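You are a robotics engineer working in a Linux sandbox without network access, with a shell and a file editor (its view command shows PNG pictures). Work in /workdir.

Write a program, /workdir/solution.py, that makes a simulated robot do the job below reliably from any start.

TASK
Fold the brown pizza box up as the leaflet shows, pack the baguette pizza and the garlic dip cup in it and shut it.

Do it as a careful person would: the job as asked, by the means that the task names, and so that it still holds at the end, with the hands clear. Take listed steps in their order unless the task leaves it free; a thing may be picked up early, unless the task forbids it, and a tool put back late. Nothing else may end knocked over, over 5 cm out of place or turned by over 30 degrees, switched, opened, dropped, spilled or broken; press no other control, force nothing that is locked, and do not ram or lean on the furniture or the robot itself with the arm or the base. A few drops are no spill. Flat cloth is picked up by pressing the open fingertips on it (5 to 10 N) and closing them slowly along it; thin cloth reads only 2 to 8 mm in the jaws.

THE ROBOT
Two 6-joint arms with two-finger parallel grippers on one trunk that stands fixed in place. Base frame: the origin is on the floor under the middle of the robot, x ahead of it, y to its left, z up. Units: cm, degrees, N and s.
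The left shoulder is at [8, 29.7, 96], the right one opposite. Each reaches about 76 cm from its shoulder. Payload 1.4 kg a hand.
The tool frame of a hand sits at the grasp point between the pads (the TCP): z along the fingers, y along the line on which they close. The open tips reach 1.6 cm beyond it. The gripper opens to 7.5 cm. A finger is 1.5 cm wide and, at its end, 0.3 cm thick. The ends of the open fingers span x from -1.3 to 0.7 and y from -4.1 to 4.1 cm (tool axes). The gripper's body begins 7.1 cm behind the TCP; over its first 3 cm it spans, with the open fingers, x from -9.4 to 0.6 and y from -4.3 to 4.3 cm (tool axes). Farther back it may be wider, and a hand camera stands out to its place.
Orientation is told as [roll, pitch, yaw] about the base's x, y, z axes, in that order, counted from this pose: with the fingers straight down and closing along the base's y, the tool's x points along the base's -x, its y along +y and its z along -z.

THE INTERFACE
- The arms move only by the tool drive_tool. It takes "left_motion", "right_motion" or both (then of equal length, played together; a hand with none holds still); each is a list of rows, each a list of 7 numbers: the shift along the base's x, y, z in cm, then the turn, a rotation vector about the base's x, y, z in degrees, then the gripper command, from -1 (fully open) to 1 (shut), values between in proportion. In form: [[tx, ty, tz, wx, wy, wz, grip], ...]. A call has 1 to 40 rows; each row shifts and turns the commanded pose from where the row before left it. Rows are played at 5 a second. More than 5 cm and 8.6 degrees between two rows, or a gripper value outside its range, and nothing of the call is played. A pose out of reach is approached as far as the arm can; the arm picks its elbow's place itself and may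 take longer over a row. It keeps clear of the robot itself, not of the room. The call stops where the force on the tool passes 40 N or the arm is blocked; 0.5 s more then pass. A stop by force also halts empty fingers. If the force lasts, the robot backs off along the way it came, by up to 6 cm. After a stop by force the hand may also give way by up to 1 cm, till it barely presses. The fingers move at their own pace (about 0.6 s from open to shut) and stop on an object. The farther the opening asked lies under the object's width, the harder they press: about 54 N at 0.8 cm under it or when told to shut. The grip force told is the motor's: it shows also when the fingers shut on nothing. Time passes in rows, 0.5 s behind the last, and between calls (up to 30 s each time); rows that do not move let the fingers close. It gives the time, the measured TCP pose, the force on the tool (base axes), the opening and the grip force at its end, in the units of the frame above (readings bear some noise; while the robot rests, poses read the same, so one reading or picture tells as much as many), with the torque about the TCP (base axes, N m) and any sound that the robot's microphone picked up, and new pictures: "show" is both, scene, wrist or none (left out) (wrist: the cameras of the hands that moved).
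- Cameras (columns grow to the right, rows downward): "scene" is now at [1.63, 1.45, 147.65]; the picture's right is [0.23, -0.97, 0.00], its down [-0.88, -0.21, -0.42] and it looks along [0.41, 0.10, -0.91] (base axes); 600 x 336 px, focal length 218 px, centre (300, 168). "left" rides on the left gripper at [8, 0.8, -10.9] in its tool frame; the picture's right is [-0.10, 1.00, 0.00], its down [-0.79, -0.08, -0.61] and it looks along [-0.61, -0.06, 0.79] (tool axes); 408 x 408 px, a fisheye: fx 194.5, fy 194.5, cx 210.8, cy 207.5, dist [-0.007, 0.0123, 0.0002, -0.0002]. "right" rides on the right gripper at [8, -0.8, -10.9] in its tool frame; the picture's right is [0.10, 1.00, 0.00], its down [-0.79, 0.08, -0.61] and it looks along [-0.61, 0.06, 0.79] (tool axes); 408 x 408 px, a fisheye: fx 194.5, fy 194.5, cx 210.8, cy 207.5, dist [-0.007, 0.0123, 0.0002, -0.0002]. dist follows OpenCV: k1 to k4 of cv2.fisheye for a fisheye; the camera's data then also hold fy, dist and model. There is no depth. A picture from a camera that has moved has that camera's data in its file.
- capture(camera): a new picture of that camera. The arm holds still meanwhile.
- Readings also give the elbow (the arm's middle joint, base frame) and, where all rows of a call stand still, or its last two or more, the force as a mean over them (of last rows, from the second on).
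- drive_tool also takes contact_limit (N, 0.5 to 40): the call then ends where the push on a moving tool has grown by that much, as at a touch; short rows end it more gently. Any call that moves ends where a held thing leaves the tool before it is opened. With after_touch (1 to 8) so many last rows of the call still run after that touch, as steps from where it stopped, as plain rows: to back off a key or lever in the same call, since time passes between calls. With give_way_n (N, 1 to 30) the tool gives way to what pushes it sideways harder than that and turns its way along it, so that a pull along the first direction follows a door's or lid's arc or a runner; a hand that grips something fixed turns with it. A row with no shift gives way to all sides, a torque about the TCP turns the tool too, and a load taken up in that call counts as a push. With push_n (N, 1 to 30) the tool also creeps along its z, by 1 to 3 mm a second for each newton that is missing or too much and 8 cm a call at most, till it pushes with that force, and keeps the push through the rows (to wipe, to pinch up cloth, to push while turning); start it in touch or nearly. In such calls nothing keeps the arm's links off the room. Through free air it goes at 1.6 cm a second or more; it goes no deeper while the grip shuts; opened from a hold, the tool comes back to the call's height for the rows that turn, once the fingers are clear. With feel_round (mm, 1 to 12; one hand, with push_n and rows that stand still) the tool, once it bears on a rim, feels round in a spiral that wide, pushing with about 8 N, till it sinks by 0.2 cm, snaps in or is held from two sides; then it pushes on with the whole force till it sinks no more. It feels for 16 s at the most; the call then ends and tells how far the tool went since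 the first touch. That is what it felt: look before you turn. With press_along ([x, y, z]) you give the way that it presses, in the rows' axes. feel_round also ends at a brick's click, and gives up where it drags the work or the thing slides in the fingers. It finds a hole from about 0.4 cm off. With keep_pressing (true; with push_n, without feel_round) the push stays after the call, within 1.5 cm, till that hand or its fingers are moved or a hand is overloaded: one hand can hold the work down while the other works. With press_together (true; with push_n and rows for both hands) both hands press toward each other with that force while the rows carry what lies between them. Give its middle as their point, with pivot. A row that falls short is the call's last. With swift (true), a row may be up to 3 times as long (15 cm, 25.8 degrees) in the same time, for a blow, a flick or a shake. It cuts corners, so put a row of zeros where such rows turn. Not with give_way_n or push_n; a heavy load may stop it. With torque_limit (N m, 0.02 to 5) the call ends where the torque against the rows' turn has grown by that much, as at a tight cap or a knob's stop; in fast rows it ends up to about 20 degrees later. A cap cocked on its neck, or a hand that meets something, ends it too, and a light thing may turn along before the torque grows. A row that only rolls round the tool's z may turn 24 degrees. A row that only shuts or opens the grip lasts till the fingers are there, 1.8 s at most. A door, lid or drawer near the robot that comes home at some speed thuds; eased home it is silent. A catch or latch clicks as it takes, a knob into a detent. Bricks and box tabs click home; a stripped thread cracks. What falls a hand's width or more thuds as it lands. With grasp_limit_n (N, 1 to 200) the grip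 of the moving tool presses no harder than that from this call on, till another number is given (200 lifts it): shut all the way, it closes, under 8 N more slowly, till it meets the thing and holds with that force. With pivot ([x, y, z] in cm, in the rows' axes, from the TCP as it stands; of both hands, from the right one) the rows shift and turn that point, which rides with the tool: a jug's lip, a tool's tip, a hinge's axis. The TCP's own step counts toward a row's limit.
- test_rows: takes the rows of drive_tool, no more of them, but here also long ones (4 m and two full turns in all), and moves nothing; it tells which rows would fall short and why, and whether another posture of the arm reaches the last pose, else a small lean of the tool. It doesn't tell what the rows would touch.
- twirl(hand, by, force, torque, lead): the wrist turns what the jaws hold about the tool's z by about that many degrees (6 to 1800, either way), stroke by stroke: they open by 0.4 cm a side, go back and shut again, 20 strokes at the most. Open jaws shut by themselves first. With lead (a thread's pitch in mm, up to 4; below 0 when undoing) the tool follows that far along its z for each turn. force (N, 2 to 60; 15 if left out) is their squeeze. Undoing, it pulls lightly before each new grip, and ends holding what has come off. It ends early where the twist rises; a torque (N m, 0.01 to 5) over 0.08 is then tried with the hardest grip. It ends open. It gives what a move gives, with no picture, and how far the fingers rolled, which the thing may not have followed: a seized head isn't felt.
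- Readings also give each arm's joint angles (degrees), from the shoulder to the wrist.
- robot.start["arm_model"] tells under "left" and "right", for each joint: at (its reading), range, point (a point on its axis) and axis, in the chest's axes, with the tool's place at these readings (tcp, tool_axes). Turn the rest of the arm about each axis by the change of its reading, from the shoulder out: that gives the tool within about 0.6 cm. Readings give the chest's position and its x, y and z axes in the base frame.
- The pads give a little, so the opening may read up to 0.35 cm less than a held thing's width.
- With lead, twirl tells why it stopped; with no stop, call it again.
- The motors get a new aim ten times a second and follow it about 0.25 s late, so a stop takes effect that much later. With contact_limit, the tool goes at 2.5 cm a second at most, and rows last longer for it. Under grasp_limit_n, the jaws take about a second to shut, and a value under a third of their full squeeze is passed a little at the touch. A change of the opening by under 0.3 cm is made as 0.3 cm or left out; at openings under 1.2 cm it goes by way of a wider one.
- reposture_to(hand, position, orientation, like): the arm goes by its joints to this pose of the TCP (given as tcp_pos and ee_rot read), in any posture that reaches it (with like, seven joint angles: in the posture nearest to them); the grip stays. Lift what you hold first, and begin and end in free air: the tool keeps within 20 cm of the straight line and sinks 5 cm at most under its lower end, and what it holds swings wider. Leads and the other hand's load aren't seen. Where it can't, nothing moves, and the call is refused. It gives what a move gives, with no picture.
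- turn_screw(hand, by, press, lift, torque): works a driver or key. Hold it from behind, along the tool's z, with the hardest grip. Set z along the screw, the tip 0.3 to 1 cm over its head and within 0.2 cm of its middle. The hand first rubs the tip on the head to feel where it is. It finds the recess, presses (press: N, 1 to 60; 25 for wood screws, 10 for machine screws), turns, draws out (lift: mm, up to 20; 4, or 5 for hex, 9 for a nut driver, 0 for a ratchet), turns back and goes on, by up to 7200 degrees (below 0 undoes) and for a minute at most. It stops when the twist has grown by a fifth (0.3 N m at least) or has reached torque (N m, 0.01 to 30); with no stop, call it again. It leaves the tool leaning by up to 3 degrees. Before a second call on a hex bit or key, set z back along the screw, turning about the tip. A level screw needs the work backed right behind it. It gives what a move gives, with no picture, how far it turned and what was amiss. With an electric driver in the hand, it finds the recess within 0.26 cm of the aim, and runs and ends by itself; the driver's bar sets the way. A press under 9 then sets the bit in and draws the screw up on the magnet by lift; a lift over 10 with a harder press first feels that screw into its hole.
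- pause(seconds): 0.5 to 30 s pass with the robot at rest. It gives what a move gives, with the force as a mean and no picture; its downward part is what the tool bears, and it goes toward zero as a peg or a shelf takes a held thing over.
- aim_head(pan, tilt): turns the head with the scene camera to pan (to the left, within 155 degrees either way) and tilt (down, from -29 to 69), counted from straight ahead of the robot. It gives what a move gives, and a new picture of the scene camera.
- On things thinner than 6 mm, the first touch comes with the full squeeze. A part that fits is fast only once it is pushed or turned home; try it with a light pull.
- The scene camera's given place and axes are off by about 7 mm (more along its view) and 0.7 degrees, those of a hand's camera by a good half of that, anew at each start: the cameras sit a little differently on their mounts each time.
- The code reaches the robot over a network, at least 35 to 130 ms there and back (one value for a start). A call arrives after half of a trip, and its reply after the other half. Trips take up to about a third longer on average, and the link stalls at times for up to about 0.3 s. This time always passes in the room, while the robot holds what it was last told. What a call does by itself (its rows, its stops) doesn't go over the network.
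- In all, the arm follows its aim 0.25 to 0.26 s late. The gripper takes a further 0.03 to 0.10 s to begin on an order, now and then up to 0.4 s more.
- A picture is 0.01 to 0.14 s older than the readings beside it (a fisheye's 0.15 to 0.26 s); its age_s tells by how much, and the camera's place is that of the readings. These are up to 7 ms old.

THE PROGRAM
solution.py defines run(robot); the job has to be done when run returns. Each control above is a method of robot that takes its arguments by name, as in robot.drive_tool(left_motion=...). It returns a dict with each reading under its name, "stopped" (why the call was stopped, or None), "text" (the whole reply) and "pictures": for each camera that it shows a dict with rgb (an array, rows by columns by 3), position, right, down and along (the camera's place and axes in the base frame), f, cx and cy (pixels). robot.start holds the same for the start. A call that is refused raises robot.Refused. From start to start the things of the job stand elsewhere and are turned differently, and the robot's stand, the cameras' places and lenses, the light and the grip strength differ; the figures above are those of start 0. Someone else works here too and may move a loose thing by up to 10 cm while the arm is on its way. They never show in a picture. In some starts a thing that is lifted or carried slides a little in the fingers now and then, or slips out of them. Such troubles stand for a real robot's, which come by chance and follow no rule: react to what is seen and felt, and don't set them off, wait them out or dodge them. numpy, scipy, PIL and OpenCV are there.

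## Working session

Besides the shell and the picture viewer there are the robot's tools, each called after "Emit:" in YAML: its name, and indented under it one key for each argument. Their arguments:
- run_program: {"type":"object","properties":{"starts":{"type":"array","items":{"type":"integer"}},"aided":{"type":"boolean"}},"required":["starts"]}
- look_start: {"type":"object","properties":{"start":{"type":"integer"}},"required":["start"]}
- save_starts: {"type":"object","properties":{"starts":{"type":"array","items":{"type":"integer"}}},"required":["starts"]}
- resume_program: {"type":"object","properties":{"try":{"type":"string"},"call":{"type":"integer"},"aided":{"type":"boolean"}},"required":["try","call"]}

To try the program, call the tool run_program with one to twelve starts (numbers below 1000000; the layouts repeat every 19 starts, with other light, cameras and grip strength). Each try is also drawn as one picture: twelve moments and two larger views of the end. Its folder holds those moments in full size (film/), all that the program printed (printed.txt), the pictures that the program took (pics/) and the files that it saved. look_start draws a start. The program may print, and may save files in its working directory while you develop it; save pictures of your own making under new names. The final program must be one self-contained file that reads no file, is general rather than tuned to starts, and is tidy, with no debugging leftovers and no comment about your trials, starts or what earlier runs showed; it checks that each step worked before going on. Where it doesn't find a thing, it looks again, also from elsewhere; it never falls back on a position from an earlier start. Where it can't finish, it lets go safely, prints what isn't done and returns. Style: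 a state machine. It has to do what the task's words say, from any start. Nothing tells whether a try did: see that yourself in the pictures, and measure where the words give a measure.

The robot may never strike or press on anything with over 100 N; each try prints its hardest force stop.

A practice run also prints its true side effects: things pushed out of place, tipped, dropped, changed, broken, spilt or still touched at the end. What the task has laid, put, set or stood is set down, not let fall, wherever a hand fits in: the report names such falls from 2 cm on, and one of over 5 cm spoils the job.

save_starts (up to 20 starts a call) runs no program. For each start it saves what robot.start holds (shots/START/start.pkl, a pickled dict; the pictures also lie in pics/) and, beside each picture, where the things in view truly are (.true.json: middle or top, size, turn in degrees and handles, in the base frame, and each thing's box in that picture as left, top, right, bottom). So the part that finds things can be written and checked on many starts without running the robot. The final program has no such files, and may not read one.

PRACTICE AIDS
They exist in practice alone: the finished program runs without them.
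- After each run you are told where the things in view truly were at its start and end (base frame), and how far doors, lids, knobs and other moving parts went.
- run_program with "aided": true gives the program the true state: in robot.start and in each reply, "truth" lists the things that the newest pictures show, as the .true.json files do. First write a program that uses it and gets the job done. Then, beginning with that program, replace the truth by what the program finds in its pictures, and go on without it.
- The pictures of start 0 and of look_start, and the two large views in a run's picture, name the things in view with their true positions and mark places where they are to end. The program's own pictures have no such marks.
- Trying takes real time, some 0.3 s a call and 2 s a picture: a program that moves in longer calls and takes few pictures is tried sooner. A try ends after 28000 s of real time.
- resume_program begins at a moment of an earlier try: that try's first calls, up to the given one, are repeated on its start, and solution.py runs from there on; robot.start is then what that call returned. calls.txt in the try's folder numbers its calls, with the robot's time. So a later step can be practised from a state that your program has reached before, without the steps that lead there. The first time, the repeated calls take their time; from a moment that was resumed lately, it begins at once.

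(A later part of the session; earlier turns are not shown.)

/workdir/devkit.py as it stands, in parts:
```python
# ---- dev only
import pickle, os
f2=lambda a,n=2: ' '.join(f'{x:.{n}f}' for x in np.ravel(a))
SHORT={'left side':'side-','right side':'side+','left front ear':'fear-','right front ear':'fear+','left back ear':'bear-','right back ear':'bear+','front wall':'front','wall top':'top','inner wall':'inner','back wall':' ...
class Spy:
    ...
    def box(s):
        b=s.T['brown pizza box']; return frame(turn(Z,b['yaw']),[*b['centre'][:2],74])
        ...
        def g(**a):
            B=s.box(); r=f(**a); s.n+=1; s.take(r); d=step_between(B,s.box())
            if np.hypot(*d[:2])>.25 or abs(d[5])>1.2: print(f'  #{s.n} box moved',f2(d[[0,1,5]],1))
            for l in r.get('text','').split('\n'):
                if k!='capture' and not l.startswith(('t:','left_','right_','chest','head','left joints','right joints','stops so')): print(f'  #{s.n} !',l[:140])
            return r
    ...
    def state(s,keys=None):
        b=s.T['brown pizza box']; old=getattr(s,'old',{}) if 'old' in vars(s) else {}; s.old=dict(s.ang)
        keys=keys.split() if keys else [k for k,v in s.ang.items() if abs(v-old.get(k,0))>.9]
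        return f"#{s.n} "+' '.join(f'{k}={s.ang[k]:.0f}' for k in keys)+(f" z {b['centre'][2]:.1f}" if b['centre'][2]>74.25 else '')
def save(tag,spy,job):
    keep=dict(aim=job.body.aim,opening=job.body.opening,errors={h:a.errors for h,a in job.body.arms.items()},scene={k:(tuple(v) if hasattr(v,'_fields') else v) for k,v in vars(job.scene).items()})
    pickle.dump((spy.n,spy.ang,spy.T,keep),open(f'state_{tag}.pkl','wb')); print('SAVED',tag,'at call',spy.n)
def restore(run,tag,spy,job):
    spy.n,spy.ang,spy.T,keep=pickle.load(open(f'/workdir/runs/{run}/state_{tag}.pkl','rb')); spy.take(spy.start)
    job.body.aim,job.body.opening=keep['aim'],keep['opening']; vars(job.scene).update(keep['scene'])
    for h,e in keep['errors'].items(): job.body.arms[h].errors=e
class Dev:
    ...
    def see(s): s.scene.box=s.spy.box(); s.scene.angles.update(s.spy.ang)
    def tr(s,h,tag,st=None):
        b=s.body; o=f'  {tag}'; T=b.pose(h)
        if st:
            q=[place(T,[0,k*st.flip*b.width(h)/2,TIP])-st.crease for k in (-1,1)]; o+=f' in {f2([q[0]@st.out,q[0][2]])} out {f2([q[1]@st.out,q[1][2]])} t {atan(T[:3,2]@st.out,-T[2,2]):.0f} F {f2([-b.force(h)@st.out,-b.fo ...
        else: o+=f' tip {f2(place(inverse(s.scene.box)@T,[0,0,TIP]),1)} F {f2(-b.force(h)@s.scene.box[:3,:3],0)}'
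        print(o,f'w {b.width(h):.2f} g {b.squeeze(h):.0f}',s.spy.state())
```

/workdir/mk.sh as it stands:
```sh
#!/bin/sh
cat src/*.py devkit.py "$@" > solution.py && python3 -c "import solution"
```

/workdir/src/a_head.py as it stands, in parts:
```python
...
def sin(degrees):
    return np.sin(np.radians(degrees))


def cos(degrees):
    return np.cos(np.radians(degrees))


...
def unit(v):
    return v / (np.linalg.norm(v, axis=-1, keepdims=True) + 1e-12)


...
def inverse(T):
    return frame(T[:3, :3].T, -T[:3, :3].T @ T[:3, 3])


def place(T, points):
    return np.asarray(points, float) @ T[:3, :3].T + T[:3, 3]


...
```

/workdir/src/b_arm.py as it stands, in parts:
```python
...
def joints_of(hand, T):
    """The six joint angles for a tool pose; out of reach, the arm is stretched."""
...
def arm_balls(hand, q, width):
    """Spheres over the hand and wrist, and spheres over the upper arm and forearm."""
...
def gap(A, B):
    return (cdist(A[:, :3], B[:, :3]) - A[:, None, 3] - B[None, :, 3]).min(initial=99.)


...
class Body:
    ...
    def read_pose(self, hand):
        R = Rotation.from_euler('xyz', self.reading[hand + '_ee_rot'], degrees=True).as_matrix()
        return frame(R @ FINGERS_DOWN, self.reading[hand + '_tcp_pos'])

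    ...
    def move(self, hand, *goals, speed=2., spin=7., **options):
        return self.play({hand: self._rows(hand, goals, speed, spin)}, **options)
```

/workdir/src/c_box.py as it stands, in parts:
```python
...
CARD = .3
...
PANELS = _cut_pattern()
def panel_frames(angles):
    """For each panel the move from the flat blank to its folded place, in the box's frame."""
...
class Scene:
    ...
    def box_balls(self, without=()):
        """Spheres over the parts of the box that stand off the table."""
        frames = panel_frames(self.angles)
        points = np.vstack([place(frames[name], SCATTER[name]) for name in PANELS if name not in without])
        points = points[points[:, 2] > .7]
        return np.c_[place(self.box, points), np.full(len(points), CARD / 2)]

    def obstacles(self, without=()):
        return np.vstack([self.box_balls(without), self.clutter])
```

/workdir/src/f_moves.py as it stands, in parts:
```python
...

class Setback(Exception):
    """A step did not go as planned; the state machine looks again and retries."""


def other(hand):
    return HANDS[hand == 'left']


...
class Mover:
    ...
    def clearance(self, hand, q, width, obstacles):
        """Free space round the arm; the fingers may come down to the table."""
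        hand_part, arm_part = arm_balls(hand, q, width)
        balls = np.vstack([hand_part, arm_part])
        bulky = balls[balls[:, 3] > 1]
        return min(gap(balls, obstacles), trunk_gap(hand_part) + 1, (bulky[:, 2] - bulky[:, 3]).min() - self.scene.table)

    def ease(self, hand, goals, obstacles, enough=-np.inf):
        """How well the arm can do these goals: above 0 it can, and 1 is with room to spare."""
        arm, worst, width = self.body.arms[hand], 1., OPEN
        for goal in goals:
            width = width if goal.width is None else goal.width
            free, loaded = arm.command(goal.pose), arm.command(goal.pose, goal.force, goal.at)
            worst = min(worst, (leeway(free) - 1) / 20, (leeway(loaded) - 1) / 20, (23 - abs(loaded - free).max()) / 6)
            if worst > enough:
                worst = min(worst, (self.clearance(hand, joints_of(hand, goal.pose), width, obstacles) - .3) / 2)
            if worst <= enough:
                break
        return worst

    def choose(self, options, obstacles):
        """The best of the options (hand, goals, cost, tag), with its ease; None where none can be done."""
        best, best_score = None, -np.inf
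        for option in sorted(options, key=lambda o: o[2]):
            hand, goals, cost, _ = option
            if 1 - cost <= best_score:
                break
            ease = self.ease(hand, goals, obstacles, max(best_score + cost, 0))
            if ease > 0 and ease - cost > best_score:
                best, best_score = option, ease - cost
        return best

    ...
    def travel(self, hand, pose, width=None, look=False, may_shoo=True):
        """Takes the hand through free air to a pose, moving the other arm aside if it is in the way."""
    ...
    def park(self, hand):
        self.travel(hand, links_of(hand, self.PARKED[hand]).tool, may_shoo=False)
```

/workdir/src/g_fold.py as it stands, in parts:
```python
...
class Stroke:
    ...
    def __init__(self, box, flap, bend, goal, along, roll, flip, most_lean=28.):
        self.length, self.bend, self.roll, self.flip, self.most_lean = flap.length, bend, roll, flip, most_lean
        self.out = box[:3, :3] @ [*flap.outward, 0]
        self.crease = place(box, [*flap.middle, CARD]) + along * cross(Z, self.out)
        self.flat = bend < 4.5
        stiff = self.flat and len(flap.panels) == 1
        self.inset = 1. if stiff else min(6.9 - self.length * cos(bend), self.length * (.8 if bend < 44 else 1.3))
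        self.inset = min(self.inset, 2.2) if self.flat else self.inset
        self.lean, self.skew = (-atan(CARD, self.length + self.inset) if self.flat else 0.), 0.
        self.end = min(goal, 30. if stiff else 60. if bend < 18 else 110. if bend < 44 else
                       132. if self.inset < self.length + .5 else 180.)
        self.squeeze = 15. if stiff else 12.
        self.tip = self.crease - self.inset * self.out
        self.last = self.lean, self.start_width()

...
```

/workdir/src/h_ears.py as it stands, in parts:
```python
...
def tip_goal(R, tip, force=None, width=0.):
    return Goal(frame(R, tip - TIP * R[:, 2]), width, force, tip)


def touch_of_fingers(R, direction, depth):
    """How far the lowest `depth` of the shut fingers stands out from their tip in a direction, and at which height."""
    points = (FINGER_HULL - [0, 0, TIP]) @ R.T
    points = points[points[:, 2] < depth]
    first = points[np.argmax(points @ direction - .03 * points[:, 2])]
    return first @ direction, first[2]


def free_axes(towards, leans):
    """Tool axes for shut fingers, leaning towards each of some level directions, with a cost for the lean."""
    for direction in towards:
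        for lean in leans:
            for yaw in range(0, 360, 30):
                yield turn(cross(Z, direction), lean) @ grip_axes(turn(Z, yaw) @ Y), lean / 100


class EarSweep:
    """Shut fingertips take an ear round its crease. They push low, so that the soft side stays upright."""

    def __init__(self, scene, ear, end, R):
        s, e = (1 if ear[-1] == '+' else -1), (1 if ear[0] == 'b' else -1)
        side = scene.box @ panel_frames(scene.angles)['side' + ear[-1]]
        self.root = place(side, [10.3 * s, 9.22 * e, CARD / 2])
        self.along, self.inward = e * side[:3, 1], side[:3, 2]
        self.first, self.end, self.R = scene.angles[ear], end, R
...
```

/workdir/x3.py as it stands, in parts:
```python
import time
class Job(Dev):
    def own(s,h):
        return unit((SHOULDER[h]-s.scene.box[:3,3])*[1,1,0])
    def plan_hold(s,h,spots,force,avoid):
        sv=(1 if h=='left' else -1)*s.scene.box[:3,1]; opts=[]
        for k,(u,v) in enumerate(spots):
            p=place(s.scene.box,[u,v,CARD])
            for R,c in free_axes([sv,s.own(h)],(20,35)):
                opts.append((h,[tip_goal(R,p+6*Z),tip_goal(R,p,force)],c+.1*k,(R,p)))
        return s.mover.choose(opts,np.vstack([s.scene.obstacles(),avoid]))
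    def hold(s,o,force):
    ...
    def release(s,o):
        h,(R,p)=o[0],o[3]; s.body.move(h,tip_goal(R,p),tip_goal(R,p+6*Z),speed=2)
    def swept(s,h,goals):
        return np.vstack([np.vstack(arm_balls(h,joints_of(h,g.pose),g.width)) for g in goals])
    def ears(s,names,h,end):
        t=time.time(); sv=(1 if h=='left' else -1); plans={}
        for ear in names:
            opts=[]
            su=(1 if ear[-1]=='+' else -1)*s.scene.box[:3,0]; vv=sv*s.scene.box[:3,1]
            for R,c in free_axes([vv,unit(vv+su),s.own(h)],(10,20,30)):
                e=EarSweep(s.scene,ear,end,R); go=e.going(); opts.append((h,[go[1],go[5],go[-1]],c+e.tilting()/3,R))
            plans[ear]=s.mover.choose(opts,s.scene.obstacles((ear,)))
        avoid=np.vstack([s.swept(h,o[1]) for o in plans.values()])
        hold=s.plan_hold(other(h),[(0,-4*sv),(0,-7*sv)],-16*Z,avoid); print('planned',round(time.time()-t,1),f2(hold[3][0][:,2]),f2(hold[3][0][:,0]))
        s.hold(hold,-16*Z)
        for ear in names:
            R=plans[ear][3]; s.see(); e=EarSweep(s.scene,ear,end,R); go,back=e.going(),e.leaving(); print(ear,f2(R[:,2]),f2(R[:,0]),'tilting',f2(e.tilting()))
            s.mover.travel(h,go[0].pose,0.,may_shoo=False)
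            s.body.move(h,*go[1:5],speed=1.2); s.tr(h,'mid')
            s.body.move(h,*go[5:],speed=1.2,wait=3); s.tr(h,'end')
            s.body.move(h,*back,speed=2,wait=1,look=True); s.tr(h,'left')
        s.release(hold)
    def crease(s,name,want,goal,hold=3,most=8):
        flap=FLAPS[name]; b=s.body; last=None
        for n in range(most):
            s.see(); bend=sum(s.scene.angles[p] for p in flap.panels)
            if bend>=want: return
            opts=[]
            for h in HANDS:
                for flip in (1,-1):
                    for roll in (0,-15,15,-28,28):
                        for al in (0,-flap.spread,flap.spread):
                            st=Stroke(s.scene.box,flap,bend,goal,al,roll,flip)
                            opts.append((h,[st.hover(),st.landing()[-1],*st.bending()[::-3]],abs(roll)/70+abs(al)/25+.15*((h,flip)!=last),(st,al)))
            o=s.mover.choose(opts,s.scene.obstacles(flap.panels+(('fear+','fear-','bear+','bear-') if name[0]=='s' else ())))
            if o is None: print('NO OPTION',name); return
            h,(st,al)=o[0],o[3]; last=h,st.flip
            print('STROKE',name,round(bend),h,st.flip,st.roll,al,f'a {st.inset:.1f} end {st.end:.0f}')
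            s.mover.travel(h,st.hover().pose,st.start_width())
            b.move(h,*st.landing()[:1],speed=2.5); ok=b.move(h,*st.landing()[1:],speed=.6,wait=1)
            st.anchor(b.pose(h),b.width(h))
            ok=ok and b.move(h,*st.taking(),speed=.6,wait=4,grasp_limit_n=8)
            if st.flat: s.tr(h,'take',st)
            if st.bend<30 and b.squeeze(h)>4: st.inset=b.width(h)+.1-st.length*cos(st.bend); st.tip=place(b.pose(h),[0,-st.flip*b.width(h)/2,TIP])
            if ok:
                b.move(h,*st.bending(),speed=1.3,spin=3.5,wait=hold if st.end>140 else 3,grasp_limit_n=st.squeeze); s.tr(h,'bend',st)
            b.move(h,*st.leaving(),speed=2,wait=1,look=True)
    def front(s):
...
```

Emit:
run_program:
  starts: [9,14]
  aided: true

```text
start 9: the program ran to its end; ended at 450 s after 142 calls; force stops 0; side effects: none; picture: runs/033_start9/film.png
truly, at the start (base frame, cm): brown pizza box middle [43.5, 11.6, 74.1], turned -3.0 degrees; baguette pizza middle [38.4, -13.2, 75.3], turned -17.0 degrees; brown pizza box inside top [43.5, 11.7, 74.3], turned -3.0 degrees; garlic dip cup middle [60.5, -10.7, 75.4], turned 27.0 degrees; brown pizza box left front ear middle [31.8, 0.2, 74.1], turned to -0.0 degrees (shut 90.0, open 0.0); brown pizza box inner wall middle [42.8, -5.1, 74.1], turned to 0.0 degrees (shut 90.0, open 0.0); brown pizza box wall top middle [42.9, -2.6, 74.1], turned to 0.0 degrees (shut 90.0, open 0.0); brown pizza box left side middle [32.3, 12.1, 74.1], turned to 0.0 degrees (shut 90.0, open 0.0); brown pizza box front wall middle [43.0, -0.1, 74.1], turned to -0.0 degrees (shut 90.0, open 0.0); brown pizza box left back ear middle [32.9, 23.7, 74.1], turned to 0.0 degrees (shut 90.0, open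 0.0); brown pizza box back wall middle [44.1, 23.3, 74.1], turned to -0.0 degrees (shut 90.0, open 0.0); brown pizza box left lid wing middle [34.4, 35.2, 74.1], turned to 0.0 degrees (shut 90.0, open 0.0); brown pizza box right front ear middle [54.2, -0.9, 74.1], turned to -0.0 degrees (shut 90.0, open 0.0); brown pizza box lid middle [44.6, 34.5, 74.1], turned to 0.0 degrees (shut 90.0, open 0.0); brown pizza box right side middle [54.7, 11.0, 74.1], turned to 0.0 degrees (shut 90.0, open 0.0); brown pizza box right back ear middle [55.3, 22.7, 74.1], turned to 0.0 degrees (shut 90.0, open 0.0)
truly, at the end (base frame, cm): brown pizza box middle [41.4, 11.5, 74.2], turned -4.0 degrees; baguette pizza middle [38.4, -13.2, 75.3], turned -17.0 degrees; brown pizza box inside top [41.4, 11.6, 74.3], turned -4.0 degrees; garlic dip cup middle [60.5, -10.7, 75.4], turned 27.0 degrees; brown pizza box inner wall middle [40.3, -5.0, 75.0], turned to 0.1 degrees (shut 90.0, open 0.0); brown pizza box wall top middle [40.4, -2.7, 74.3], turned to 17.8 degrees (shut 90.0, open 0.0); brown pizza box front wall middle [40.6, -0.2, 74.1], turned to 0.0 degrees (shut 90.0, open 0.0); brown pizza box left front ear middle [33.1, 2.1, 77.2], turned to 74.9 degrees (shut 90.0, open 0.0); brown pizza box right front ear middle [47.5, 1.2, 76.7], turned to 76.8 degrees (shut 90.0, open 0.0); brown pizza box left side middle [31.4, 12.1, 76.1], turned to 63.8 degrees (shut 90.0, open 0.0); brown pizza box right side middle [50.8, 10.8, 76.3], turned to 81.4 degrees (shut 90.0, open 0.0); brown pizza box left back ear middle [34.3, 21.3, 77.1], turned to 87.9 degrees (shut 90.0, open 0.0); brown pizza box right back ear middle [49.0, 20.6, 76.6], turned to 80.8 degrees (shut 90.0,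 open 0.0); brown pizza box back wall middle [42.2, 23.2, 74.2], turned to -0.0 degrees (shut 90.0, open 0.0); brown pizza box lid middle [43.0, 34.3, 74.1], turned to 0.0 degrees (shut 90.0, open 0.0); brown pizza box left lid wing middle [32.8, 35.3, 74.2], turned to 0.0 degrees (shut 90.0, open 0.0)
truly, parts that move: brown pizza box left front ear turns from 90 (shut) to 0 (open) degrees: -0 at the start, -1.6 to 144.3 on the way, 74.9 at the end; brown pizza box inner wall turns from 90 (shut) to 0 (open) degrees: 0 at the start, -1.3 to 14.9 on the way, 0.1 at the end; brown pizza box wall top turns from 90 (shut) to 0 (open) degrees: 0 at the start, 0 to 43.7 on the way, 17.8 at the end; brown pizza box left side turns from 90 (shut) to 0 (open) degrees: 0 at the start, 0 to 135.2 on the way, 63.8 at the end; brown pizza box front wall turns from 90 (shut) to 0 (open) degrees: -0 at the start, -0.1 to 0.2 on the way, 0 at the end; brown pizza box left back ear turns from 90 (shut) to 0 (open) degrees: 0 at the start, -1.6 to 167.7 on the way, 87.9 at the end; brown pizza box back wall turns from 90 (shut) to 0 (open) degrees: -0 at the start, -0 to 0.1 on the way, -0 at the end; brown pizza box left lid wing turns from 90 (shut) to 0 (open) degrees: 0 at the start, 0 to 0 on the way, 0 at the end
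ved -0.4 -0.1 0.0
STROKE side+ 0 left 1 0 3.5 a 1.0 end 30
  take in -1.03 -0.24 out 4.98 -0.45 t -2 F -5 -21 w 6.01 g 11 #66 
  bend in -1.04 -0.24 out 4.29 1.45 t 18 F -6 -26 w 5.59 g 15 #67 side+=27
STROKE side+ 8 left 1 0 0 a 2.6 end 60
  bend in -2.32 -0.15 out 2.98 2.74 t 29 F -5 -23 w 6.03 g 7 #73 side+=57
STROKE side+ 26 left 1 0 0 a 3.0 end 110
  bend in -2.72 -0.07 out 0.16 1.40 t 27 F -4 -24 w 3.23 g 0 #79 side+=110
STROKE side+ 56 left 1 0 0 a 4.5 end 132
  bend in -4.13 -0.35 out -1.39 1.05 t 27 F -3 -23 w 3.08 g 4 #86 fear+=-9 side+=139 bear+=-9
STROKE side+ 72 left 1 0 0 a 5.6 end 162
  #92 box moved -0.3 0.1 0.0
  bend in -3.84 0.16 out -1.87 1.28 t 30 F -4 -20 w 2.27 g 6 #93 fear+=-28 side+=148 bear+=-29
SAVED a at call 94
planned 0.2 -0.02 -0.34 -0.94 -0.87 0.47 -0.15
  hold tip 0.3 7.1 0.4 F 0 1 -18 w 0.00 g 0 #98 fear+=-10 side+=87 bear+=-10
fear- 0.01 0.17 -0.98 0.50 -0.85 -0.14 tilting 2.73
  mid tip -8.3 -12.8 2.1 F 2 2 -0 w 0.00 g 0 #100 fear-=35 side-=75
  end tip -7.0 -8.1 2.7 F 1 2 -1 w 0.00 g 0 #101 fear-=144 side-=78
  left tip -7.3 -13.1 6.7 F 1 -0 0 w 0.00 g 0 #102 fear-=75 side-=68
fear+ 0.22 0.26 -0.94 -0.46 -0.82 -0.34 tilting 2.72
  mid tip 7.8 -12.7 1.2 F -4 -2 1 w 0.00 g 0 #104 fear+=33 side+=94
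  end tip 6.9 -8.1 2.2 F 0 2 -1 w 0.00 g 0 #105 fear+=148 side+=88
  left tip 6.4 -13.2 6.1 F -0 -1 1 w 0.00 g 0 #106 fear+=77
planned 0.2 0.02 0.34 -0.94 -0.86 -0.47 -0.19
  hold tip 0.5 -6.8 0.7 F 0 -1 -17 w 0.00 g 0 #112 
bear- -0.01 -0.17 -0.98 -0.87 -0.49 0.10 tilting 2.10
  mid tip -7.5 12.1 2.0 F 1 -1 1 w 0.00 g 0 #114 side-=70 bear-=51
  end tip -8.1 6.6 1.7 F -1 -0 -0 w 0.00 g 0 #115 side-=64 bear-=168
  left tip -6.6 11.3 7.0 F -0 -1 1 w 0.00 g 0 #116 bear-=88
bear+ 0.44 -0.23 -0.87 -0.05 -0.97 0.23 tilting 1.80
  mid tip 7.6 12.7 1.3 F -1 -1 1 w 0.00 g 0 #118 side+=92 bear+=48
  end tip 7.4 6.5 1.7 F 1 1 -1 w 0.00 g 0 #119 side+=81 bear+=155
  left tip 5.4 11.1 6.0 F 0 0 0 w 0.00 g 0 #120 bear+=81
STROKE inner 1 left -1 0 -1.9 a 2.2 end 60
  take in -2.05 -0.39 out 4.44 -0.64 t -2 F -6 -23 w 6.49 g 10 #127 
  bend in -1.81 -0.14 out 3.61 2.64 t 27 F -5 -27 w 6.09 g 9 #128 inner=15 top=28
STROKE inner 7 left -1 0 -1.9 a 2.6 end 60
  bend in -2.33 -0.18 out 3.09 2.84 t 29 F -4 -27 w 6.20 g 7 #134 top=38
STROKE inner 13 left -1 0 -1.9 a 2.7 end 60
  bend in -2.44 -0.22 out 2.97 2.73 t 29 F -4 -26 w 6.16 g 8 #140 inner=14 top=44
SAVED b at call 142
#142 side-=64 side+=81 fear-=75 fear+=77 bear-=88 bear+=81 top=18 inner=0

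start 14: the program ran to its end; ended at 321 s after 103 calls; force stops 0; side effects: none; picture: runs/033_start14/film.png
truly, at the start (base frame, cm): brown pizza box middle [42.3, 7.5, 74.1], turned 5.0 degrees; baguette pizza middle [42.9, -18.7, 75.3], turned 151.0 degrees; brown pizza box inside top [42.3, 7.6, 74.3], turned 5.0 degrees; garlic dip cup middle [59.8, -13.9, 75.4], turned -13.0 degrees; brown pizza box left side middle [31.2, 6.5, 74.1], turned to 0.0 degrees (shut 90.0, open 0.0); brown pizza box left back ear middle [30.2, 18.1, 74.1], turned to 0.0 degrees (shut 90.0, open 0.0); brown pizza box back wall middle [41.3, 19.2, 74.1], turned to -0.0 degrees (shut 90.0, open 0.0); brown pizza box left front ear middle [32.2, -5.4, 74.1], turned to -0.0 degrees (shut 90.0, open 0.0); brown pizza box left lid wing middle [30.1, 29.7, 74.1], turned to 0.0 degrees (shut 90.0, open 0.0); brown pizza box inner wall middle [43.8, -9.1, 74.1], turned to 0.0 degrees (shut 90.0, open 0.0); brown pizza box front wall middle [43.4, -4.2, 74.1], turned to -0.0 degrees (shut 90.0, open 0.0); brown pizza box lid middle [40.4, 30.3, 74.1], turned to 0.0 degrees (shut 90.0, open 0.0); brown pizza box wall top middle [43.6, -6.7, 74.1], turned to 0.0 degrees (shut 90.0, open 0.0); brown pizza box right side middle [53.5, 8.4, 74.1], turned to 0.0 degrees (shut 90.0, open 0.0); brown pizza box right back ear middle [52.5, 20.1, 74.1], turned to 0.0 degrees (shut 90.0, open 0.0); brown pizza box right lid wing middle [50.6, 31.5, 74.1], turned to 0.0 degrees (shut 90.0, open 0.0)
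truly, at the end (base frame, cm): brown pizza box middle [41.8, 6.1, 74.2], turned 6.0 degrees; baguette pizza middle [37.0, -21.8, 75.3], turned 149.0 degrees; brown pizza box inside top [41.7, 6.3, 74.3], turned 6.0 degrees; garlic dip cup middle [59.8, -13.9, 75.4], turned -13.0 degrees; brown pizza box lid flap middle [38.5, 39.6, 74.2], turned to 0.0 degrees (shut 90.0, open 0.0); brown pizza box left lid wing middle [29.3, 28.2, 74.2], turned to 0.0 degrees (shut 90.0, open 0.0); brown pizza box lid middle [39.5, 28.9, 74.1], turned to 0.0 degrees (shut 90.0, open 0.0); brown pizza box left back ear middle [32.4, 16.7, 76.3], turned to 21.3 degrees (shut 90.0, open 0.0); brown pizza box right lid wing middle [49.7, 30.2, 74.2], turned to 0.0 degrees (shut 90.0, open 0.0)
truly, parts that move: brown pizza box left side turns from 90 (shut) to 0 (open) degrees: 0 at the start, 0 to 148.3 on the way, 86.6 at the end; brown pizza box left back ear turns from 90 (shut) to 0 (open) degrees: 0 at the start, -28.4 to 46.8 on the way, 21.3 at the end; brown pizza box back wall turns from 90 (shut) to 0 (open) degrees: -0 at the start, -1 to 0.1 on the way, -0 at the end; brown pizza box left front ear turns from 90 (shut) to 0 (open) degrees: -0 at the start, -28 to 141.4 on the way, 73.2 at the end; brown pizza box left lid wing turns from 90 (shut) to 0 (open) degrees: 0 at the start, 0 to 0 on the way, 0 at the end; brown pizza box inner wall turns from 90 (shut) to 0 (open) degrees: 0 at the start, 0 to 49.9 on the way, 21.3 at the end; brown pizza box front wall turns from 90 (shut) to 0 (open) degrees: -0 at the start, -0.2 to 0.9 on the way, 0 at the end; brown pizza box lid turns from 90 (shut) to 0 (open) degrees: 0 at the start, -0.1 to 0.8 on the way, 0 at the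 end
0 g 6 #30 side-=148 bear-=-28 fear-=-28
STROKE side+ 0 left 1 -15 0 a 1.0 end 30
  take in -1.23 -0.30 out 4.40 -0.47 t -2 F -5 -23 w 5.64 g 16 #35 side-=86 bear-=-9 fear-=-9
  bend in -1.09 -0.27 out 3.99 1.60 t 20 F -6 -26 w 5.42 g 10 #36 side+=30
STROKE side+ 9 left 1 0 3.5 a 2.7 end 60
  bend in -2.82 -0.50 out 2.65 2.48 t 29 F -4 -26 w 6.23 g 8 #42 side+=60
STROKE side+ 27 left 1 0 3.5 a 3.1 end 110
  bend in -3.21 -0.48 out -0.20 1.13 t 28 F -4 -26 w 3.41 g 0 #48 side+=112
STROKE side+ 55 left 1 0 0 a 4.5 end 132
  bend in -4.52 -0.14 out -1.70 1.34 t 28 F -2 -24 w 3.19 g 4 #54 side+=139 bear+=-9 fear+=-9
STROKE side+ 72 left 1 0 0 a 5.5 end 162
  bend in -4.64 0.00 out -2.60 1.19 t 30 F -4 -22 w 2.36 g 3 #61 side+=153 bear+=-53 fear+=-53
SAVED a at call 62
planned 0.2 0.03 -0.34 -0.94 -0.50 -0.82 0.28
  hold tip 0.2 4.0 0.5 F -1 0 -17 w 0.00 g 5 #66 side+=89 bear+=-22 fear+=-22
fear- -0.02 0.17 -0.98 -1.00 -0.00 0.02 tilting 2.04
  mid tip -8.2 -12.8 1.7 F 3 2 -1 w 0.00 g 42 #68 side-=93 fear-=40
  end tip -7.0 -7.1 1.6 F 0 0 0 w 0.00 g 42 #69 side-=85 fear-=141
  left tip -6.7 -12.4 6.4 F -1 -1 -1 w 0.00 g 42 #70 fear-=73
fear+ 0.24 0.25 -0.94 0.03 -0.97 -0.25 tilting 2.71
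  mid tip 9.1 -13.1 1.5 F -4 -1 -0 w 0.00 g 42 #72 side+=97 fear+=17
  end tip 8.6 -10.0 3.3 F -1 6 -3 w 0.00 g 43 #73 inner=1 side+=98
  left tip 6.6 -13.5 5.9 F -1 -0 -0 w 0.00 g 43 #74 side+=89 fear+=3
planned 0.3 -0.03 0.34 -0.94 -0.87 -0.47 -0.14
  hold tip 0.4 -7.0 0.5 F -0 -0 -17 w 0.00 g 42 #80 
bear- 0.02 -0.17 -0.98 0.00 0.98 -0.17 tilting 2.63
  mid tip -9.3 12.9 1.2 F 4 0 -1 w 0.00 g 5 #82 side-=92 bear-=15
  #83 box moved -0.1 -0.3 1.0
  end tip -9.6 12.6 1.8 F 1 -8 -6 w 0.00 g 5 #83 bear-=47
  left tip -6.9 12.6 6.1 F -0 -0 -0 w 0.00 g 5 #84 side-=87 bear-=21
bear+ 0.29 -0.18 -0.94 -0.45 0.84 -0.30 tilting 2.67
  mid tip 8.3 13.0 1.3 F -2 -1 -1 w 0.00 g 5 #86 side+=95 bear+=28
  #87 box moved -0.2 -0.8 -1.0
  end tip 8.0 11.1 2.3 F -1 -7 -1 w 0.00 g 5 #87 side+=96 bear+=32
  left tip 5.7 12.9 5.9 F 2 -0 1 w 0.00 g 4 #88 back=0 side+=89 bear+=5
STROKE inner 1 right -1 15 0 a 2.2 end 60
  take in -2.49 0.40 out 4.10 0.15 t -2 F -1 -21 w 6.60 g 8 #94 
  bend in -2.39 0.14 out 2.99 2.69 t 25 F -4 -24 w 5.95 g 9 #95 inner=32 top=10 side+=65 fear+=5
STROKE inner 11 right -1 15 0 a 2.6 end 60
  bend in -2.89 0.18 out 2.25 2.87 t 28 F -3 -25 w 5.80 g 8 #101 inner=50 side+=71 fear+=3
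SAVED b at call 103
#103 side-=87 side+=71 fear-=73 fear+=3 bear-=21 bear+=5 top=0 inner=21
```

```bash
cd /workdir && ls -d runs/03[3-9]*; for f in runs/033_*/printed.txt; do echo $f; head -32 $f | cut -c1-120; done
```

```text
runs/033_start14
runs/033_start9
runs/033_start14/printed.txt
STROKE side- 0 left -1 15 0 a 1.0 end 30
  take in -1.23 0.15 out 3.87 -0.35 t -6 F -6 -21 w 5.12 g 16 #4 
  bend in -1.06 -0.05 out 3.48 1.51 t 19 F -6 -23 w 4.80 g 12 #5 side-=30
STROKE side- 10 left -1 15 0 a 2.7 end 60
  bend in -2.45 -0.00 out 2.63 2.60 t 27 F -6 -24 w 5.70 g 8 #11 side-=54
STROKE side- 24 left -1 15 0 a 3.0 end 110
  bend in -2.74 -0.03 out -0.27 1.25 t 27 F -3 -25 w 2.79 g 0 #17 side-=110
STROKE side- 53 left -1 15 0 a 4.3 end 132
  bend in -4.32 -0.08 out -1.38 1.40 t 27 F -5 -24 w 3.29 g 0 #23 side-=131
STROKE side- 67 left -1 15 0 a 5.2 end 162
  bend in -4.23 0.12 out -2.31 1.20 t 29 F -2 -21 w 2.20 g 6 #30 side-=148 bear-=-28 fear-=-28
STROKE side+ 0 left 1 -15 0 a 1.0 end 30
  take in -1.23 -0.30 out 4.40 -0.47 t -2 F -5 -23 w 5.64 g 16 #35 side-=86 bear-=-9 fear-=-9
  bend in -1.09 -0.27 out 3.99 1.60 t 20 F -6 -26 w 5.42 g 10 #36 side+=30
STROKE side+ 9 left 1 0 3.5 a 2.7 end 60
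  bend in -2.82 -0.50 out 2.65 2.48 t 29 F -4 -26 w 6.23 g 8 #42 side+=60
STROKE side+ 27 left 1 0 3.5 a 3.1 end 110
  bend in -3.21 -0.48 out -0.20 1.13 t 28 F -4 -26 w 3.41 g 0 #48 side+=112
STROKE side+ 55 left 1 0 0 a 4.5 end 132
  bend in -4.52 -0.14 out -1.70 1.34 t 28 F -2 -24 w 3.19 g 4 #54 side+=139 bear+=-9 fear+=-9
STROKE side+ 72 left 1 0 0 a 5.5 end 162
  bend in -4.64 0.00 out -2.60 1.19 t 30 F -4 -22 w 2.36 g 3 #61 side+=153 bear+=-53 fear+=-53
SAVED a at call 62
planned 0.2 0.03 -0.34 -0.94 -0.50 -0.82 0.28
  hold tip 0.2 4.0 0.5 F -1 0 -17 w 0.00 g 5 #66 side+=89 bear+=-22 fear+=-22
fear- -0.02 0.17 -0.98 -1.00 -0.00 0.02 tilting 2.04
  mid tip -8.2 -12.8 1.7 F 3 2 -1 w 0.00 g 42 #68 side-=93 fear-=40
  end tip -7.0 -7.1 1.6 F 0 0 0 w 0.00 g 42 #69 side-=85 fear-=141
  left tip -6.7 -12.4 6.4 F -1 -1 -1 w 0.00 g 42 #70 fear-=73
fear+ 0.24 0.25 -0.94 0.03 -0.97 -0.25 tilting 2.71
  mid tip 9.1 -13.1 1.5 F -4 -1 -0 w 0.00 g 42 #72 side+=97 fear+=17
  end tip 8.6 -10.0 3.3 F -1 6 -3 w 0.00 g 43 #73 inner=1 side+=98
runs/033_start9/printed.txt
STROKE side- 0 left -1 15 0 a 1.0 end 30
  #4 box moved -0.3 -0.1 0.0
  take in -0.63 0.16 out 4.21 -0.10 t -3 F -3 -21 w 4.84 g 7 #4 
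  bend in 0.03 0.10 out 3.27 1.42 t 22 F -8 -24 w 3.50 g 0 #5 side-=6
STROKE side- 6 left -1 28 0 a 2.6 end 60
  bend in -2.50 0.21 out 1.79 2.41 t 27 F -5 -24 w 4.82 g 0 #11 
STROKE side- 6 left -1 28 0 a 2.6 end 60
  bend in -2.55 0.20 out 1.69 2.34 t 26 F -4 -25 w 4.75 g 0 #17 
STROKE side- 7 left -1 28 0 a 2.6 end 60
  bend in -2.58 0.22 out 1.69 2.35 t 26 F -4 -24 w 4.77 g 0 #23 
STROKE side- 7 left -1 28 0 a 2.6 end 60
  bend in -2.12 0.20 out 3.08 2.69 t 25 F -6 -24 w 5.76 g 8 #29 side-=47
STROKE side- 20 right 1 -28 0 a 2.9 end 110
  bend in -3.06 0.61 out 1.55 3.23 t 29 F -5 -27 w 5.30 g 8 #36 side-=71
STROKE side- 36 right 1 -28 0 a 3.4 end 110
  bend in -3.87 0.64 out -0.78 2.17 t 26 F -5 -24 w 3.45 g 0 #42 side-=110
STROKE side- 55 right 1 -28 3.5 a 4.4 end 132
  bend in -4.63 0.34 out -1.75 1.72 t 25 F -2 -24 w 3.19 g 4 #48 fear-=-2 side-=135 bear-=-2
STROKE side+ 0 left 1 0 3.5 a 1.0 end 30
  take in 0.76 -0.04 out 5.20 -0.01 t 0 F -4 -20 w 4.44 g 8 #54 side-=68
  bend in 1.34 -0.07 out 4.23 1.33 t 26 F -5 -24 w 3.21 g 0 #55 
STROKE side+ 0 left 1 0 3.5 a 1.0 end 30
  take in 1.05 0.06 out 5.10 0.09 t 0 F 0 -19 w 4.05 g 0 #60 
  #61 box moved -0.4 0.1 -1.0
  bend in -0.03 -0.04 out 3.57 1.45 t 22 F -6 -22 w 3.89 g 0 #61 
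  #62 box moved -0.4 -0.1 0.0
STROKE side+ 0 left 1 0 3.5 a 1.0 end 30
  take in -1.03 -0.24 out 4.98 -0.45 t -2 F -5 -21 w 6.01 g 11 #66 
  bend in -1.04 -0.24 out 4.29 1.45 t 18 F -6 -26 w 5.59 g 15 #67 side+=27
STROKE side+ 8 left 1 0 0 a 2.6 end 60
  bend in -2.32 -0.15 out 2.98 2.74 t 29 F -5 -23 w 6.03 g 7 #73 side+=57
STROKE side+ 26 left 1 0 0 a 3.0 end 110
```

```bash
cd /workdir
python3 - <<'E'
s=open('/workdir/src/h_ears.py').read()
a=s.index('class EarSweep')
s=s[:a]+'''def blend(R0, R1, t):
    return Rotation.from_rotvec(np.clip(t, 0, 1) * Rotation.from_matrix(R1 @ R0.T).as_rotvec()).as_matrix() @ R0


class EarSweep:
    """Shut fingertips take an ear round its crease, turning from the axes R0 to R1 on the way.

    At first they must push low and far out, or the soft side tips inwards and the ear digs into the card.
    """

    def __init__(self, scene, ear, end, R0, R1):
        s, e = (1 if ear[-1] == '+' else -1), (1 if ear[0] == 'b' else -1)
        side = scene.box @ panel_frames(scene.angles)['side' + ear[-1]]
        self.root = place(side, [10.1 * s, 9.22 * e, CARD / 2])
        self.along, self.inward = e * side[:3, 1], side[:3, 2]
        self.first, self.end, self.R0, self.R1 = scene.angles[ear], end, R0, R1

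    def touch(self, bend):
        R, normal = blend(self.R0, self.R1, (bend - 50) / 70), cos(bend) * self.inward - sin(bend) * self.along
        return (R, normal, *touch_of_fingers(R, normal, 3))

    def goal(self, bend, clear=0., lift=0., push=0.):
        R, normal, stand_off, _ = self.touch(bend)
        ray = np.interp(bend, [45, 120], [4.3, 3.5]) * (cos(bend) * self.along + sin(bend) * self.inward)
        return tip_goal(R, self.root + ray - (stand_off + CARD / 2 + clear) * normal + lift * Z, push * normal)

    def starting(self):
        return [self.goal(self.first, 1.1, 4.5), self.goal(self.first, 1.1)] + [
            self.goal(bend, push=1.5) for bend in np.linspace(self.first, 50, 4)[1:]]

    def ending(self):
        return [self.goal(bend, push=1.5) for bend in np.linspace(50, self.end, 6)[1:]]

    def leaving(self):
        return [self.goal(self.end - 30), self.goal(self.end - 70, .4), self.goal(self.end - 70, .4, 5)]
'''
open('/workdir/src/h_ears.py','w').write(s)
s=open('/workdir/src/f_moves.py').read()
s=s.replace("def ease(self, hand, goals, obstacles, enough=-np.inf):","def ease(self, hand, goals, obstacles, enough=-np.inf, snug=NOTHING):")
s=s.replace('''above 0 it can, and 1 is with room to spare."""''','''above 0 it can, and 1 is with room to spare.

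        The fingers may come close to what is `snug`.
        """''')
s=s.replace("""                worst = min(worst, (self.clearance(hand, joints_of(hand, goal.pose), width, obstacles) - .3) / 2)
""","""                q = joints_of(hand, goal.pose)
                worst = min(worst, (self.clearance(hand, q, width, obstacles) - .3) / 2,
                            4 * gap(arm_balls(hand, q, width)[0], snug))
""")
s=s.replace("def choose(self, options, obstacles):","def choose(self, options, obstacles, snug=NOTHING):").replace("max(best_score + cost, 0))","max(best_score + cost, 0), snug)")
s=s.replace("class Setback","NOTHING = np.zeros((0, 4))\n\n\nclass Setback")
open('/workdir/src/f_moves.py','w').write(s)
s=open('/workdir/src/g_fold.py').read()
s=s.replace("""        self.flat = bend < 4.5
        stiff = self.flat and len(flap.panels) == 1""","""        self.flat = bend < 11
        stiff = bend < 4.5 and len(flap.panels) == 1""").replace("min(self.inset, 2.2) if self.flat","min(self.inset, 2.3) if self.flat")
open('/workdir/src/g_fold.py','w').write(s)
s=open('/workdir/x3.py').read()
a=s.index("    def ears("); b=s.index("    def crease(")
s=s[:a]+'''    def ears(s,names,h,end):
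        t=time.time(); sv=(1 if h=='left' else -1); plans={}; sc=s.scene
        for ear in names:
            su=(1 if ear[-1]=='+' else -1)*sc.box[:3,0]; vv=sv*sc.box[:3,1]
            cands=list(free_axes([vv,unit(vv+su),su,s.own(h)],(10,20,30))); opts=[]
            obs=sc.obstacles((ear,'side'+ear[-1])); snug=sc.box_balls([p for p in PANELS if p!='side'+ear[-1]])
            for R,c in cands:
                e=EarSweep(sc,ear,end,R,R); g=e.starting(); opts.append((h,[g[1],g[-1]],c+sum(e.touch(b)[3] for b in (0,20,40))/4+.3*(R[:,2]@vv>-.1),R))
            o0=s.mover.choose(opts,obs,snug); R0=o0[3]; opts=[]
            for R,c in cands:
                by=np.degrees(Rotation.from_matrix(R@R0.T).magnitude())
                if by<110: e=EarSweep(sc,ear,end,R0,R); opts.append((h,e.ending()[::-2],by/300+e.touch(end)[3]/10+.3*(R[:,2]@vv>-.1),R))
            o1=s.mover.choose(opts,obs,snug); plans[ear]=(o0[1]+o1[1],R0,o1[3])
        avoid=np.vstack([s.swept(h,o[0]) for o in plans.values()])
        hold=s.plan_hold(other(h),[(0,-4*sv),(0,-7*sv)],-20*Z,avoid); print('planned',round(time.time()-t,1))
        s.hold(hold,-20*Z)
        for ear in names:
            s.see(); e=EarSweep(sc,ear,end,*plans[ear][1:]); go=e.starting(); print(ear,f2(e.R0[:,2],1),'|',f2(e.R0[:,0],1),'->',f2(e.R1[:,2],1),'|',f2(e.R1[:,0],1),'touch',f2([e.touch(b)[3] for b in (0,20,40,end)],1))
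            s.mover.travel(h,go[0].pose,0.,may_shoo=False)
            s.body.move(h,*go[1:],speed=1.2); s.tr(h,'mid')
            s.body.move(h,*e.ending(),speed=1.2,wait=3); s.tr(h,'end')
            s.body.move(h,*e.leaving(),speed=2,wait=1,look=True); s.tr(h,'left')
        s.release(hold)
'''+s[b:]
open('/workdir/x3.py','w').write(s)
s=open('/workdir/devkit.py').read()
s=s.replace("import pickle, os\n","import pickle, os, builtins\ndef print(*a): builtins.print(*a,file=open('log.txt','a'))\n")
open('/workdir/devkit.py','w').write(s)
E
cat > r.py <<'E'
def run(robot):
    j=Job(robot); restore('033_start14','a',j.spy,j); j.see()
    j.mover.park('left')
    j.ears(('fear-','fear+'),'right',148)
    j.mover.park('right');j.mover.park('left')
    j.ears(('bear-','bear+'),'left',152); j.mover.park('left')
    j.crease('inner',13,165,3,4); j.mover.park('right'); j.mover.park('left'); save('b',j.spy,j); print(j.spy.state('side- side+ fear- fear+ bear- bear+ top inner'))
    if min(j.spy.ang['fear-'],j.spy.ang['fear+'])>55: j.front(); save('c',j.spy,j)
E
cat > L <<'E'
#!/bin/sh
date; for f in $(ls -d runs/$(ls runs | tail -1 | cut -c1-3)_*); do echo "== $f"; cut -c1-${W:-150} $f/log.txt | tail -${1:-70}; done
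E
chmod +x L; ./mk.sh x3.py r.py
```

```text
(no output)
```

Emit:
resume_program:
  try: "033_start14"
  call: 62
  aided: true

```text
start 14: the program ran to its end; ended at 353 s after 48 calls; force stops 0; side effects: none; picture: runs/034_start14/film.png
truly, at the start (base frame, cm): brown pizza box middle [42.3, 7.5, 74.1], turned 5.0 degrees; baguette pizza middle [42.9, -18.7, 75.3], turned 151.0 degrees; brown pizza box inside top [42.3, 7.6, 74.3], turned 5.0 degrees; garlic dip cup middle [59.8, -13.9, 75.4], turned -13.0 degrees; brown pizza box left side middle [31.2, 6.5, 74.1], turned to 0.0 degrees (shut 90.0, open 0.0); brown pizza box left back ear middle [30.2, 18.1, 74.1], turned to 0.0 degrees (shut 90.0, open 0.0); brown pizza box back wall middle [41.3, 19.2, 74.1], turned to -0.0 degrees (shut 90.0, open 0.0); brown pizza box left front ear middle [32.2, -5.4, 74.1], turned to -0.0 degrees (shut 90.0, open 0.0); brown pizza box left lid wing middle [30.1, 29.7, 74.1], turned to 0.0 degrees (shut 90.0, open 0.0); brown pizza box inner wall middle [43.8, -9.1, 74.1], turned to 0.0 degrees (shut 90.0, open 0.0); brown pizza box front wall middle [43.4, -4.2, 74.1], turned to -0.0 degrees (shut 90.0, open 0.0); brown pizza box lid middle [40.4, 30.3, 74.1], turned to 0.0 degrees (shut 90.0, open 0.0); brown pizza box wall top middle [43.6, -6.7, 74.1], turned to 0.0 degrees (shut 90.0, open 0.0); brown pizza box right side middle [53.5, 8.4, 74.1], turned to 0.0 degrees (shut 90.0, open 0.0); brown pizza box right back ear middle [52.5, 20.1, 74.1], turned to 0.0 degrees (shut 90.0, open 0.0); brown pizza box right lid wing middle [50.6, 31.5, 74.1], turned to 0.0 degrees (shut 90.0, open 0.0)
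truly, at the end (base frame, cm): brown pizza box middle [42.3, 6.5, 74.2], turned 5.0 degrees; baguette pizza middle [37.0, -21.8, 75.3], turned 150.0 degrees; brown pizza box inside top [42.3, 6.7, 74.3], turned 5.0 degrees; garlic dip cup middle [59.8, -13.9, 75.4], turned -13.0 degrees; brown pizza box lid flap middle [39.3, 40.1, 74.2], turned to 0.0 degrees (shut 90.0, open 0.0); brown pizza box left lid wing middle [30.0, 28.8, 74.2], turned to 0.0 degrees (shut 90.0, open 0.0); brown pizza box lid middle [40.3, 29.4, 74.2], turned to -0.0 degrees (shut 90.0, open 0.0); brown pizza box left back ear middle [33.3, 17.2, 76.4], turned to 26.5 degrees (shut 90.0, open 0.0); brown pizza box right lid wing middle [50.5, 30.6, 74.2], turned to 0.0 degrees (shut 90.0, open 0.0)
truly, parts that move: brown pizza box left side turns from 90 (shut) to 0 (open) degrees: 0 at the start, 0 to 148.3 on the way, 86.5 at the end; brown pizza box left back ear turns from 90 (shut) to 0 (open) degrees: 0 at the start, -28.4 to 53.5 on the way, 26.5 at the end; brown pizza box back wall turns from 90 (shut) to 0 (open) degrees: -0 at the start, -0 to 0.5 on the way, 0 at the end; brown pizza box left front ear turns from 90 (shut) to 0 (open) degrees: -0 at the start, -28 to 55.5 on the way, 30 at the end; brown pizza box left lid wing turns from 90 (shut) to 0 (open) degrees: 0 at the start, 0 to 0 on the way, 0 at the end; brown pizza box inner wall turns from 90 (shut) to 0 (open) degrees: 0 at the start, -0.1 to 17 on the way, 3.7 at the end; brown pizza box front wall turns from 90 (shut) to 0 (open) degrees: -0 at the start, -0.1 to 0.5 on the way, -0 at the end; brown pizza box lid turns from 90 (shut) to 0 (open) degrees: 0 at the start, -0.5 to 0 on the way, -0 at the end
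```

```bash
cd /workdir && ./L
```

```text
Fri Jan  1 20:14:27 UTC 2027
== runs/034_start14
planned 0.4
  hold tip 0.2 3.9 0.5 F -0 -1 -22 w 0.00 g 5 #66 side-=86 bear-=-9 fear-=-9 side+=89 bear+=-22 fear+=-22
fear- 0.3 0.4 -0.9 | 0.5 -0.8 -0.2 -> -0.0 0.5 -0.9 | -0.5 -0.8 -0.4 touch 0.0 0.0 0.2 -0.2
  mid tip -6.4 -12.0 1.8 F 2 0 0 w 0.00 g 42 #68 fear-=53
  end tip -9.9 -10.9 1.6 F 3 12 -10 w 0.00 g 43 #69 side-=92 fear-=56
  left tip -6.0 -12.3 6.3 F 0 0 1 w 0.00 g 42 #70 side-=86 fear-=30
fear+ 0.3 0.4 -0.9 | -0.8 0.5 -0.1 -> 0.3 0.4 -0.9 | -0.8 0.5 -0.1 touch 2.6 2.6 2.9 0.2
  mid tip 5.8 -12.4 1.1 F -3 1 0 w 0.00 g 42 #72 fear+=53
  end tip 7.3 -6.5 1.8 F 1 1 -2 w 0.00 g 43 #73 side+=79 fear+=157
  left tip 5.2 -11.3 5.9 F -3 -1 1 w 0.00 g 43 #74 fear+=82
planned 0.5
  hold tip 0.4 -3.9 0.5 F 0 -0 -19 w 0.00 g 42 #80 
bear- 0.4 -0.3 -0.9 | 0.5 0.9 -0.1 -> 0.0 -0.5 -0.9 | -0.5 0.7 -0.5 touch 0.1 0.1 0.2 -0.2
  mid tip -6.4 12.1 1.4 F 1 -2 -0 w 0.00 g 5 #82 bear-=54
  #83 box moved 0.1 -0.4 1.0
  end tip -10.4 10.8 0.9 F 2 -12 -13 w 0.00 g 5 #83 side-=93
  left tip -6.0 11.9 6.2 F -2 1 1 w 0.00 g 5 #84 side-=87 bear-=26
bear+ 0.0 -0.2 -1.0 | -0.9 -0.5 0.1 -> 0.3 -0.2 -0.9 | -0.5 -0.9 0.0 touch 2.8 2.8 3.0 0.1
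  mid tip 6.1 12.5 1.1 F -4 -1 1 w 0.00 g 5 #86 side+=83 bear+=54
  end tip 7.4 6.3 1.6 F 1 -1 -0 w 0.00 g 5 #87 side+=80 bear+=158
  left tip 5.2 11.0 6.2 F -0 0 1 w 0.00 g 5 #88 bear+=83
STROKE inner 0 right -1 15 -1.9 a 2.3 end 60
  #94 box moved 0.1 -0.3 0.0
  take in -2.68 0.39 out 4.16 0.12 t -3 F -1 -22 w 6.85 g 6 #94 
  bend in -2.33 0.10 out 3.19 2.66 t 25 F -5 -24 w 6.08 g 10 #95 inner=15 top=25
STROKE inner 7 right -1 15 -1.9 a 2.3 end 60
  take in -2.53 0.29 out 4.69 0.03 t -2 F -2 -21 w 7.22 g 6 #100 inner=0 top=6
  bend in -2.43 0.14 out 2.78 2.81 t 27 F -5 -25 w 5.86 g 9 #101 inner=16 top=32
STROKE inner 12 right -1 15 -1.9 a 2.7 end 60
  bend in -2.71 0.15 out 2.50 2.81 t 27 F -3 -25 w 5.86 g 9 #107 top=39
SAVED b at call 110
#110 side-=86 side+=80 fear-=30 fear+=81 bear-=26 bear+=83 top=15 inner=4
```

```bash
cd /workdir && python3 - <<'E'
s=open('/workdir/x3.py').read()
s=s.replace("            s.body.move(h,*e.ending(),speed=1.2,wait=3); s.tr(h,'end')\n","""            if s.slow:
                for g in e.ending(): s.body.move(h,g,speed=1.2,look=True); s.tr(h,'want '+f2(place(inverse(sc.box),g.at),1)+' q '+f2(joints_of(h,s.body.aim[h]),0)+' dq '+f2(joints_of(h,s.body.aim[h])-joints_of(h,s.body.read_pose(h)),0))
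            s.body.move(h,*e.ending()[4*s.slow:],speed=1.2,wait=3); s.tr(h,'end')
""").replace("class Job(Dev):\n","class Job(Dev):\n    slow=0\n")
open('/workdir/x3.py','w').write(s)
E
cat > r.py <<'E'
def run(robot):
    j=Job(robot); restore('033_start14','a',j.spy,j); j.see(); j.slow=1
    j.mover.park('left')
    j.ears(('fear-',),'right',148)
E
./mk.sh x3.py r.py
```

```text
(no output)
```

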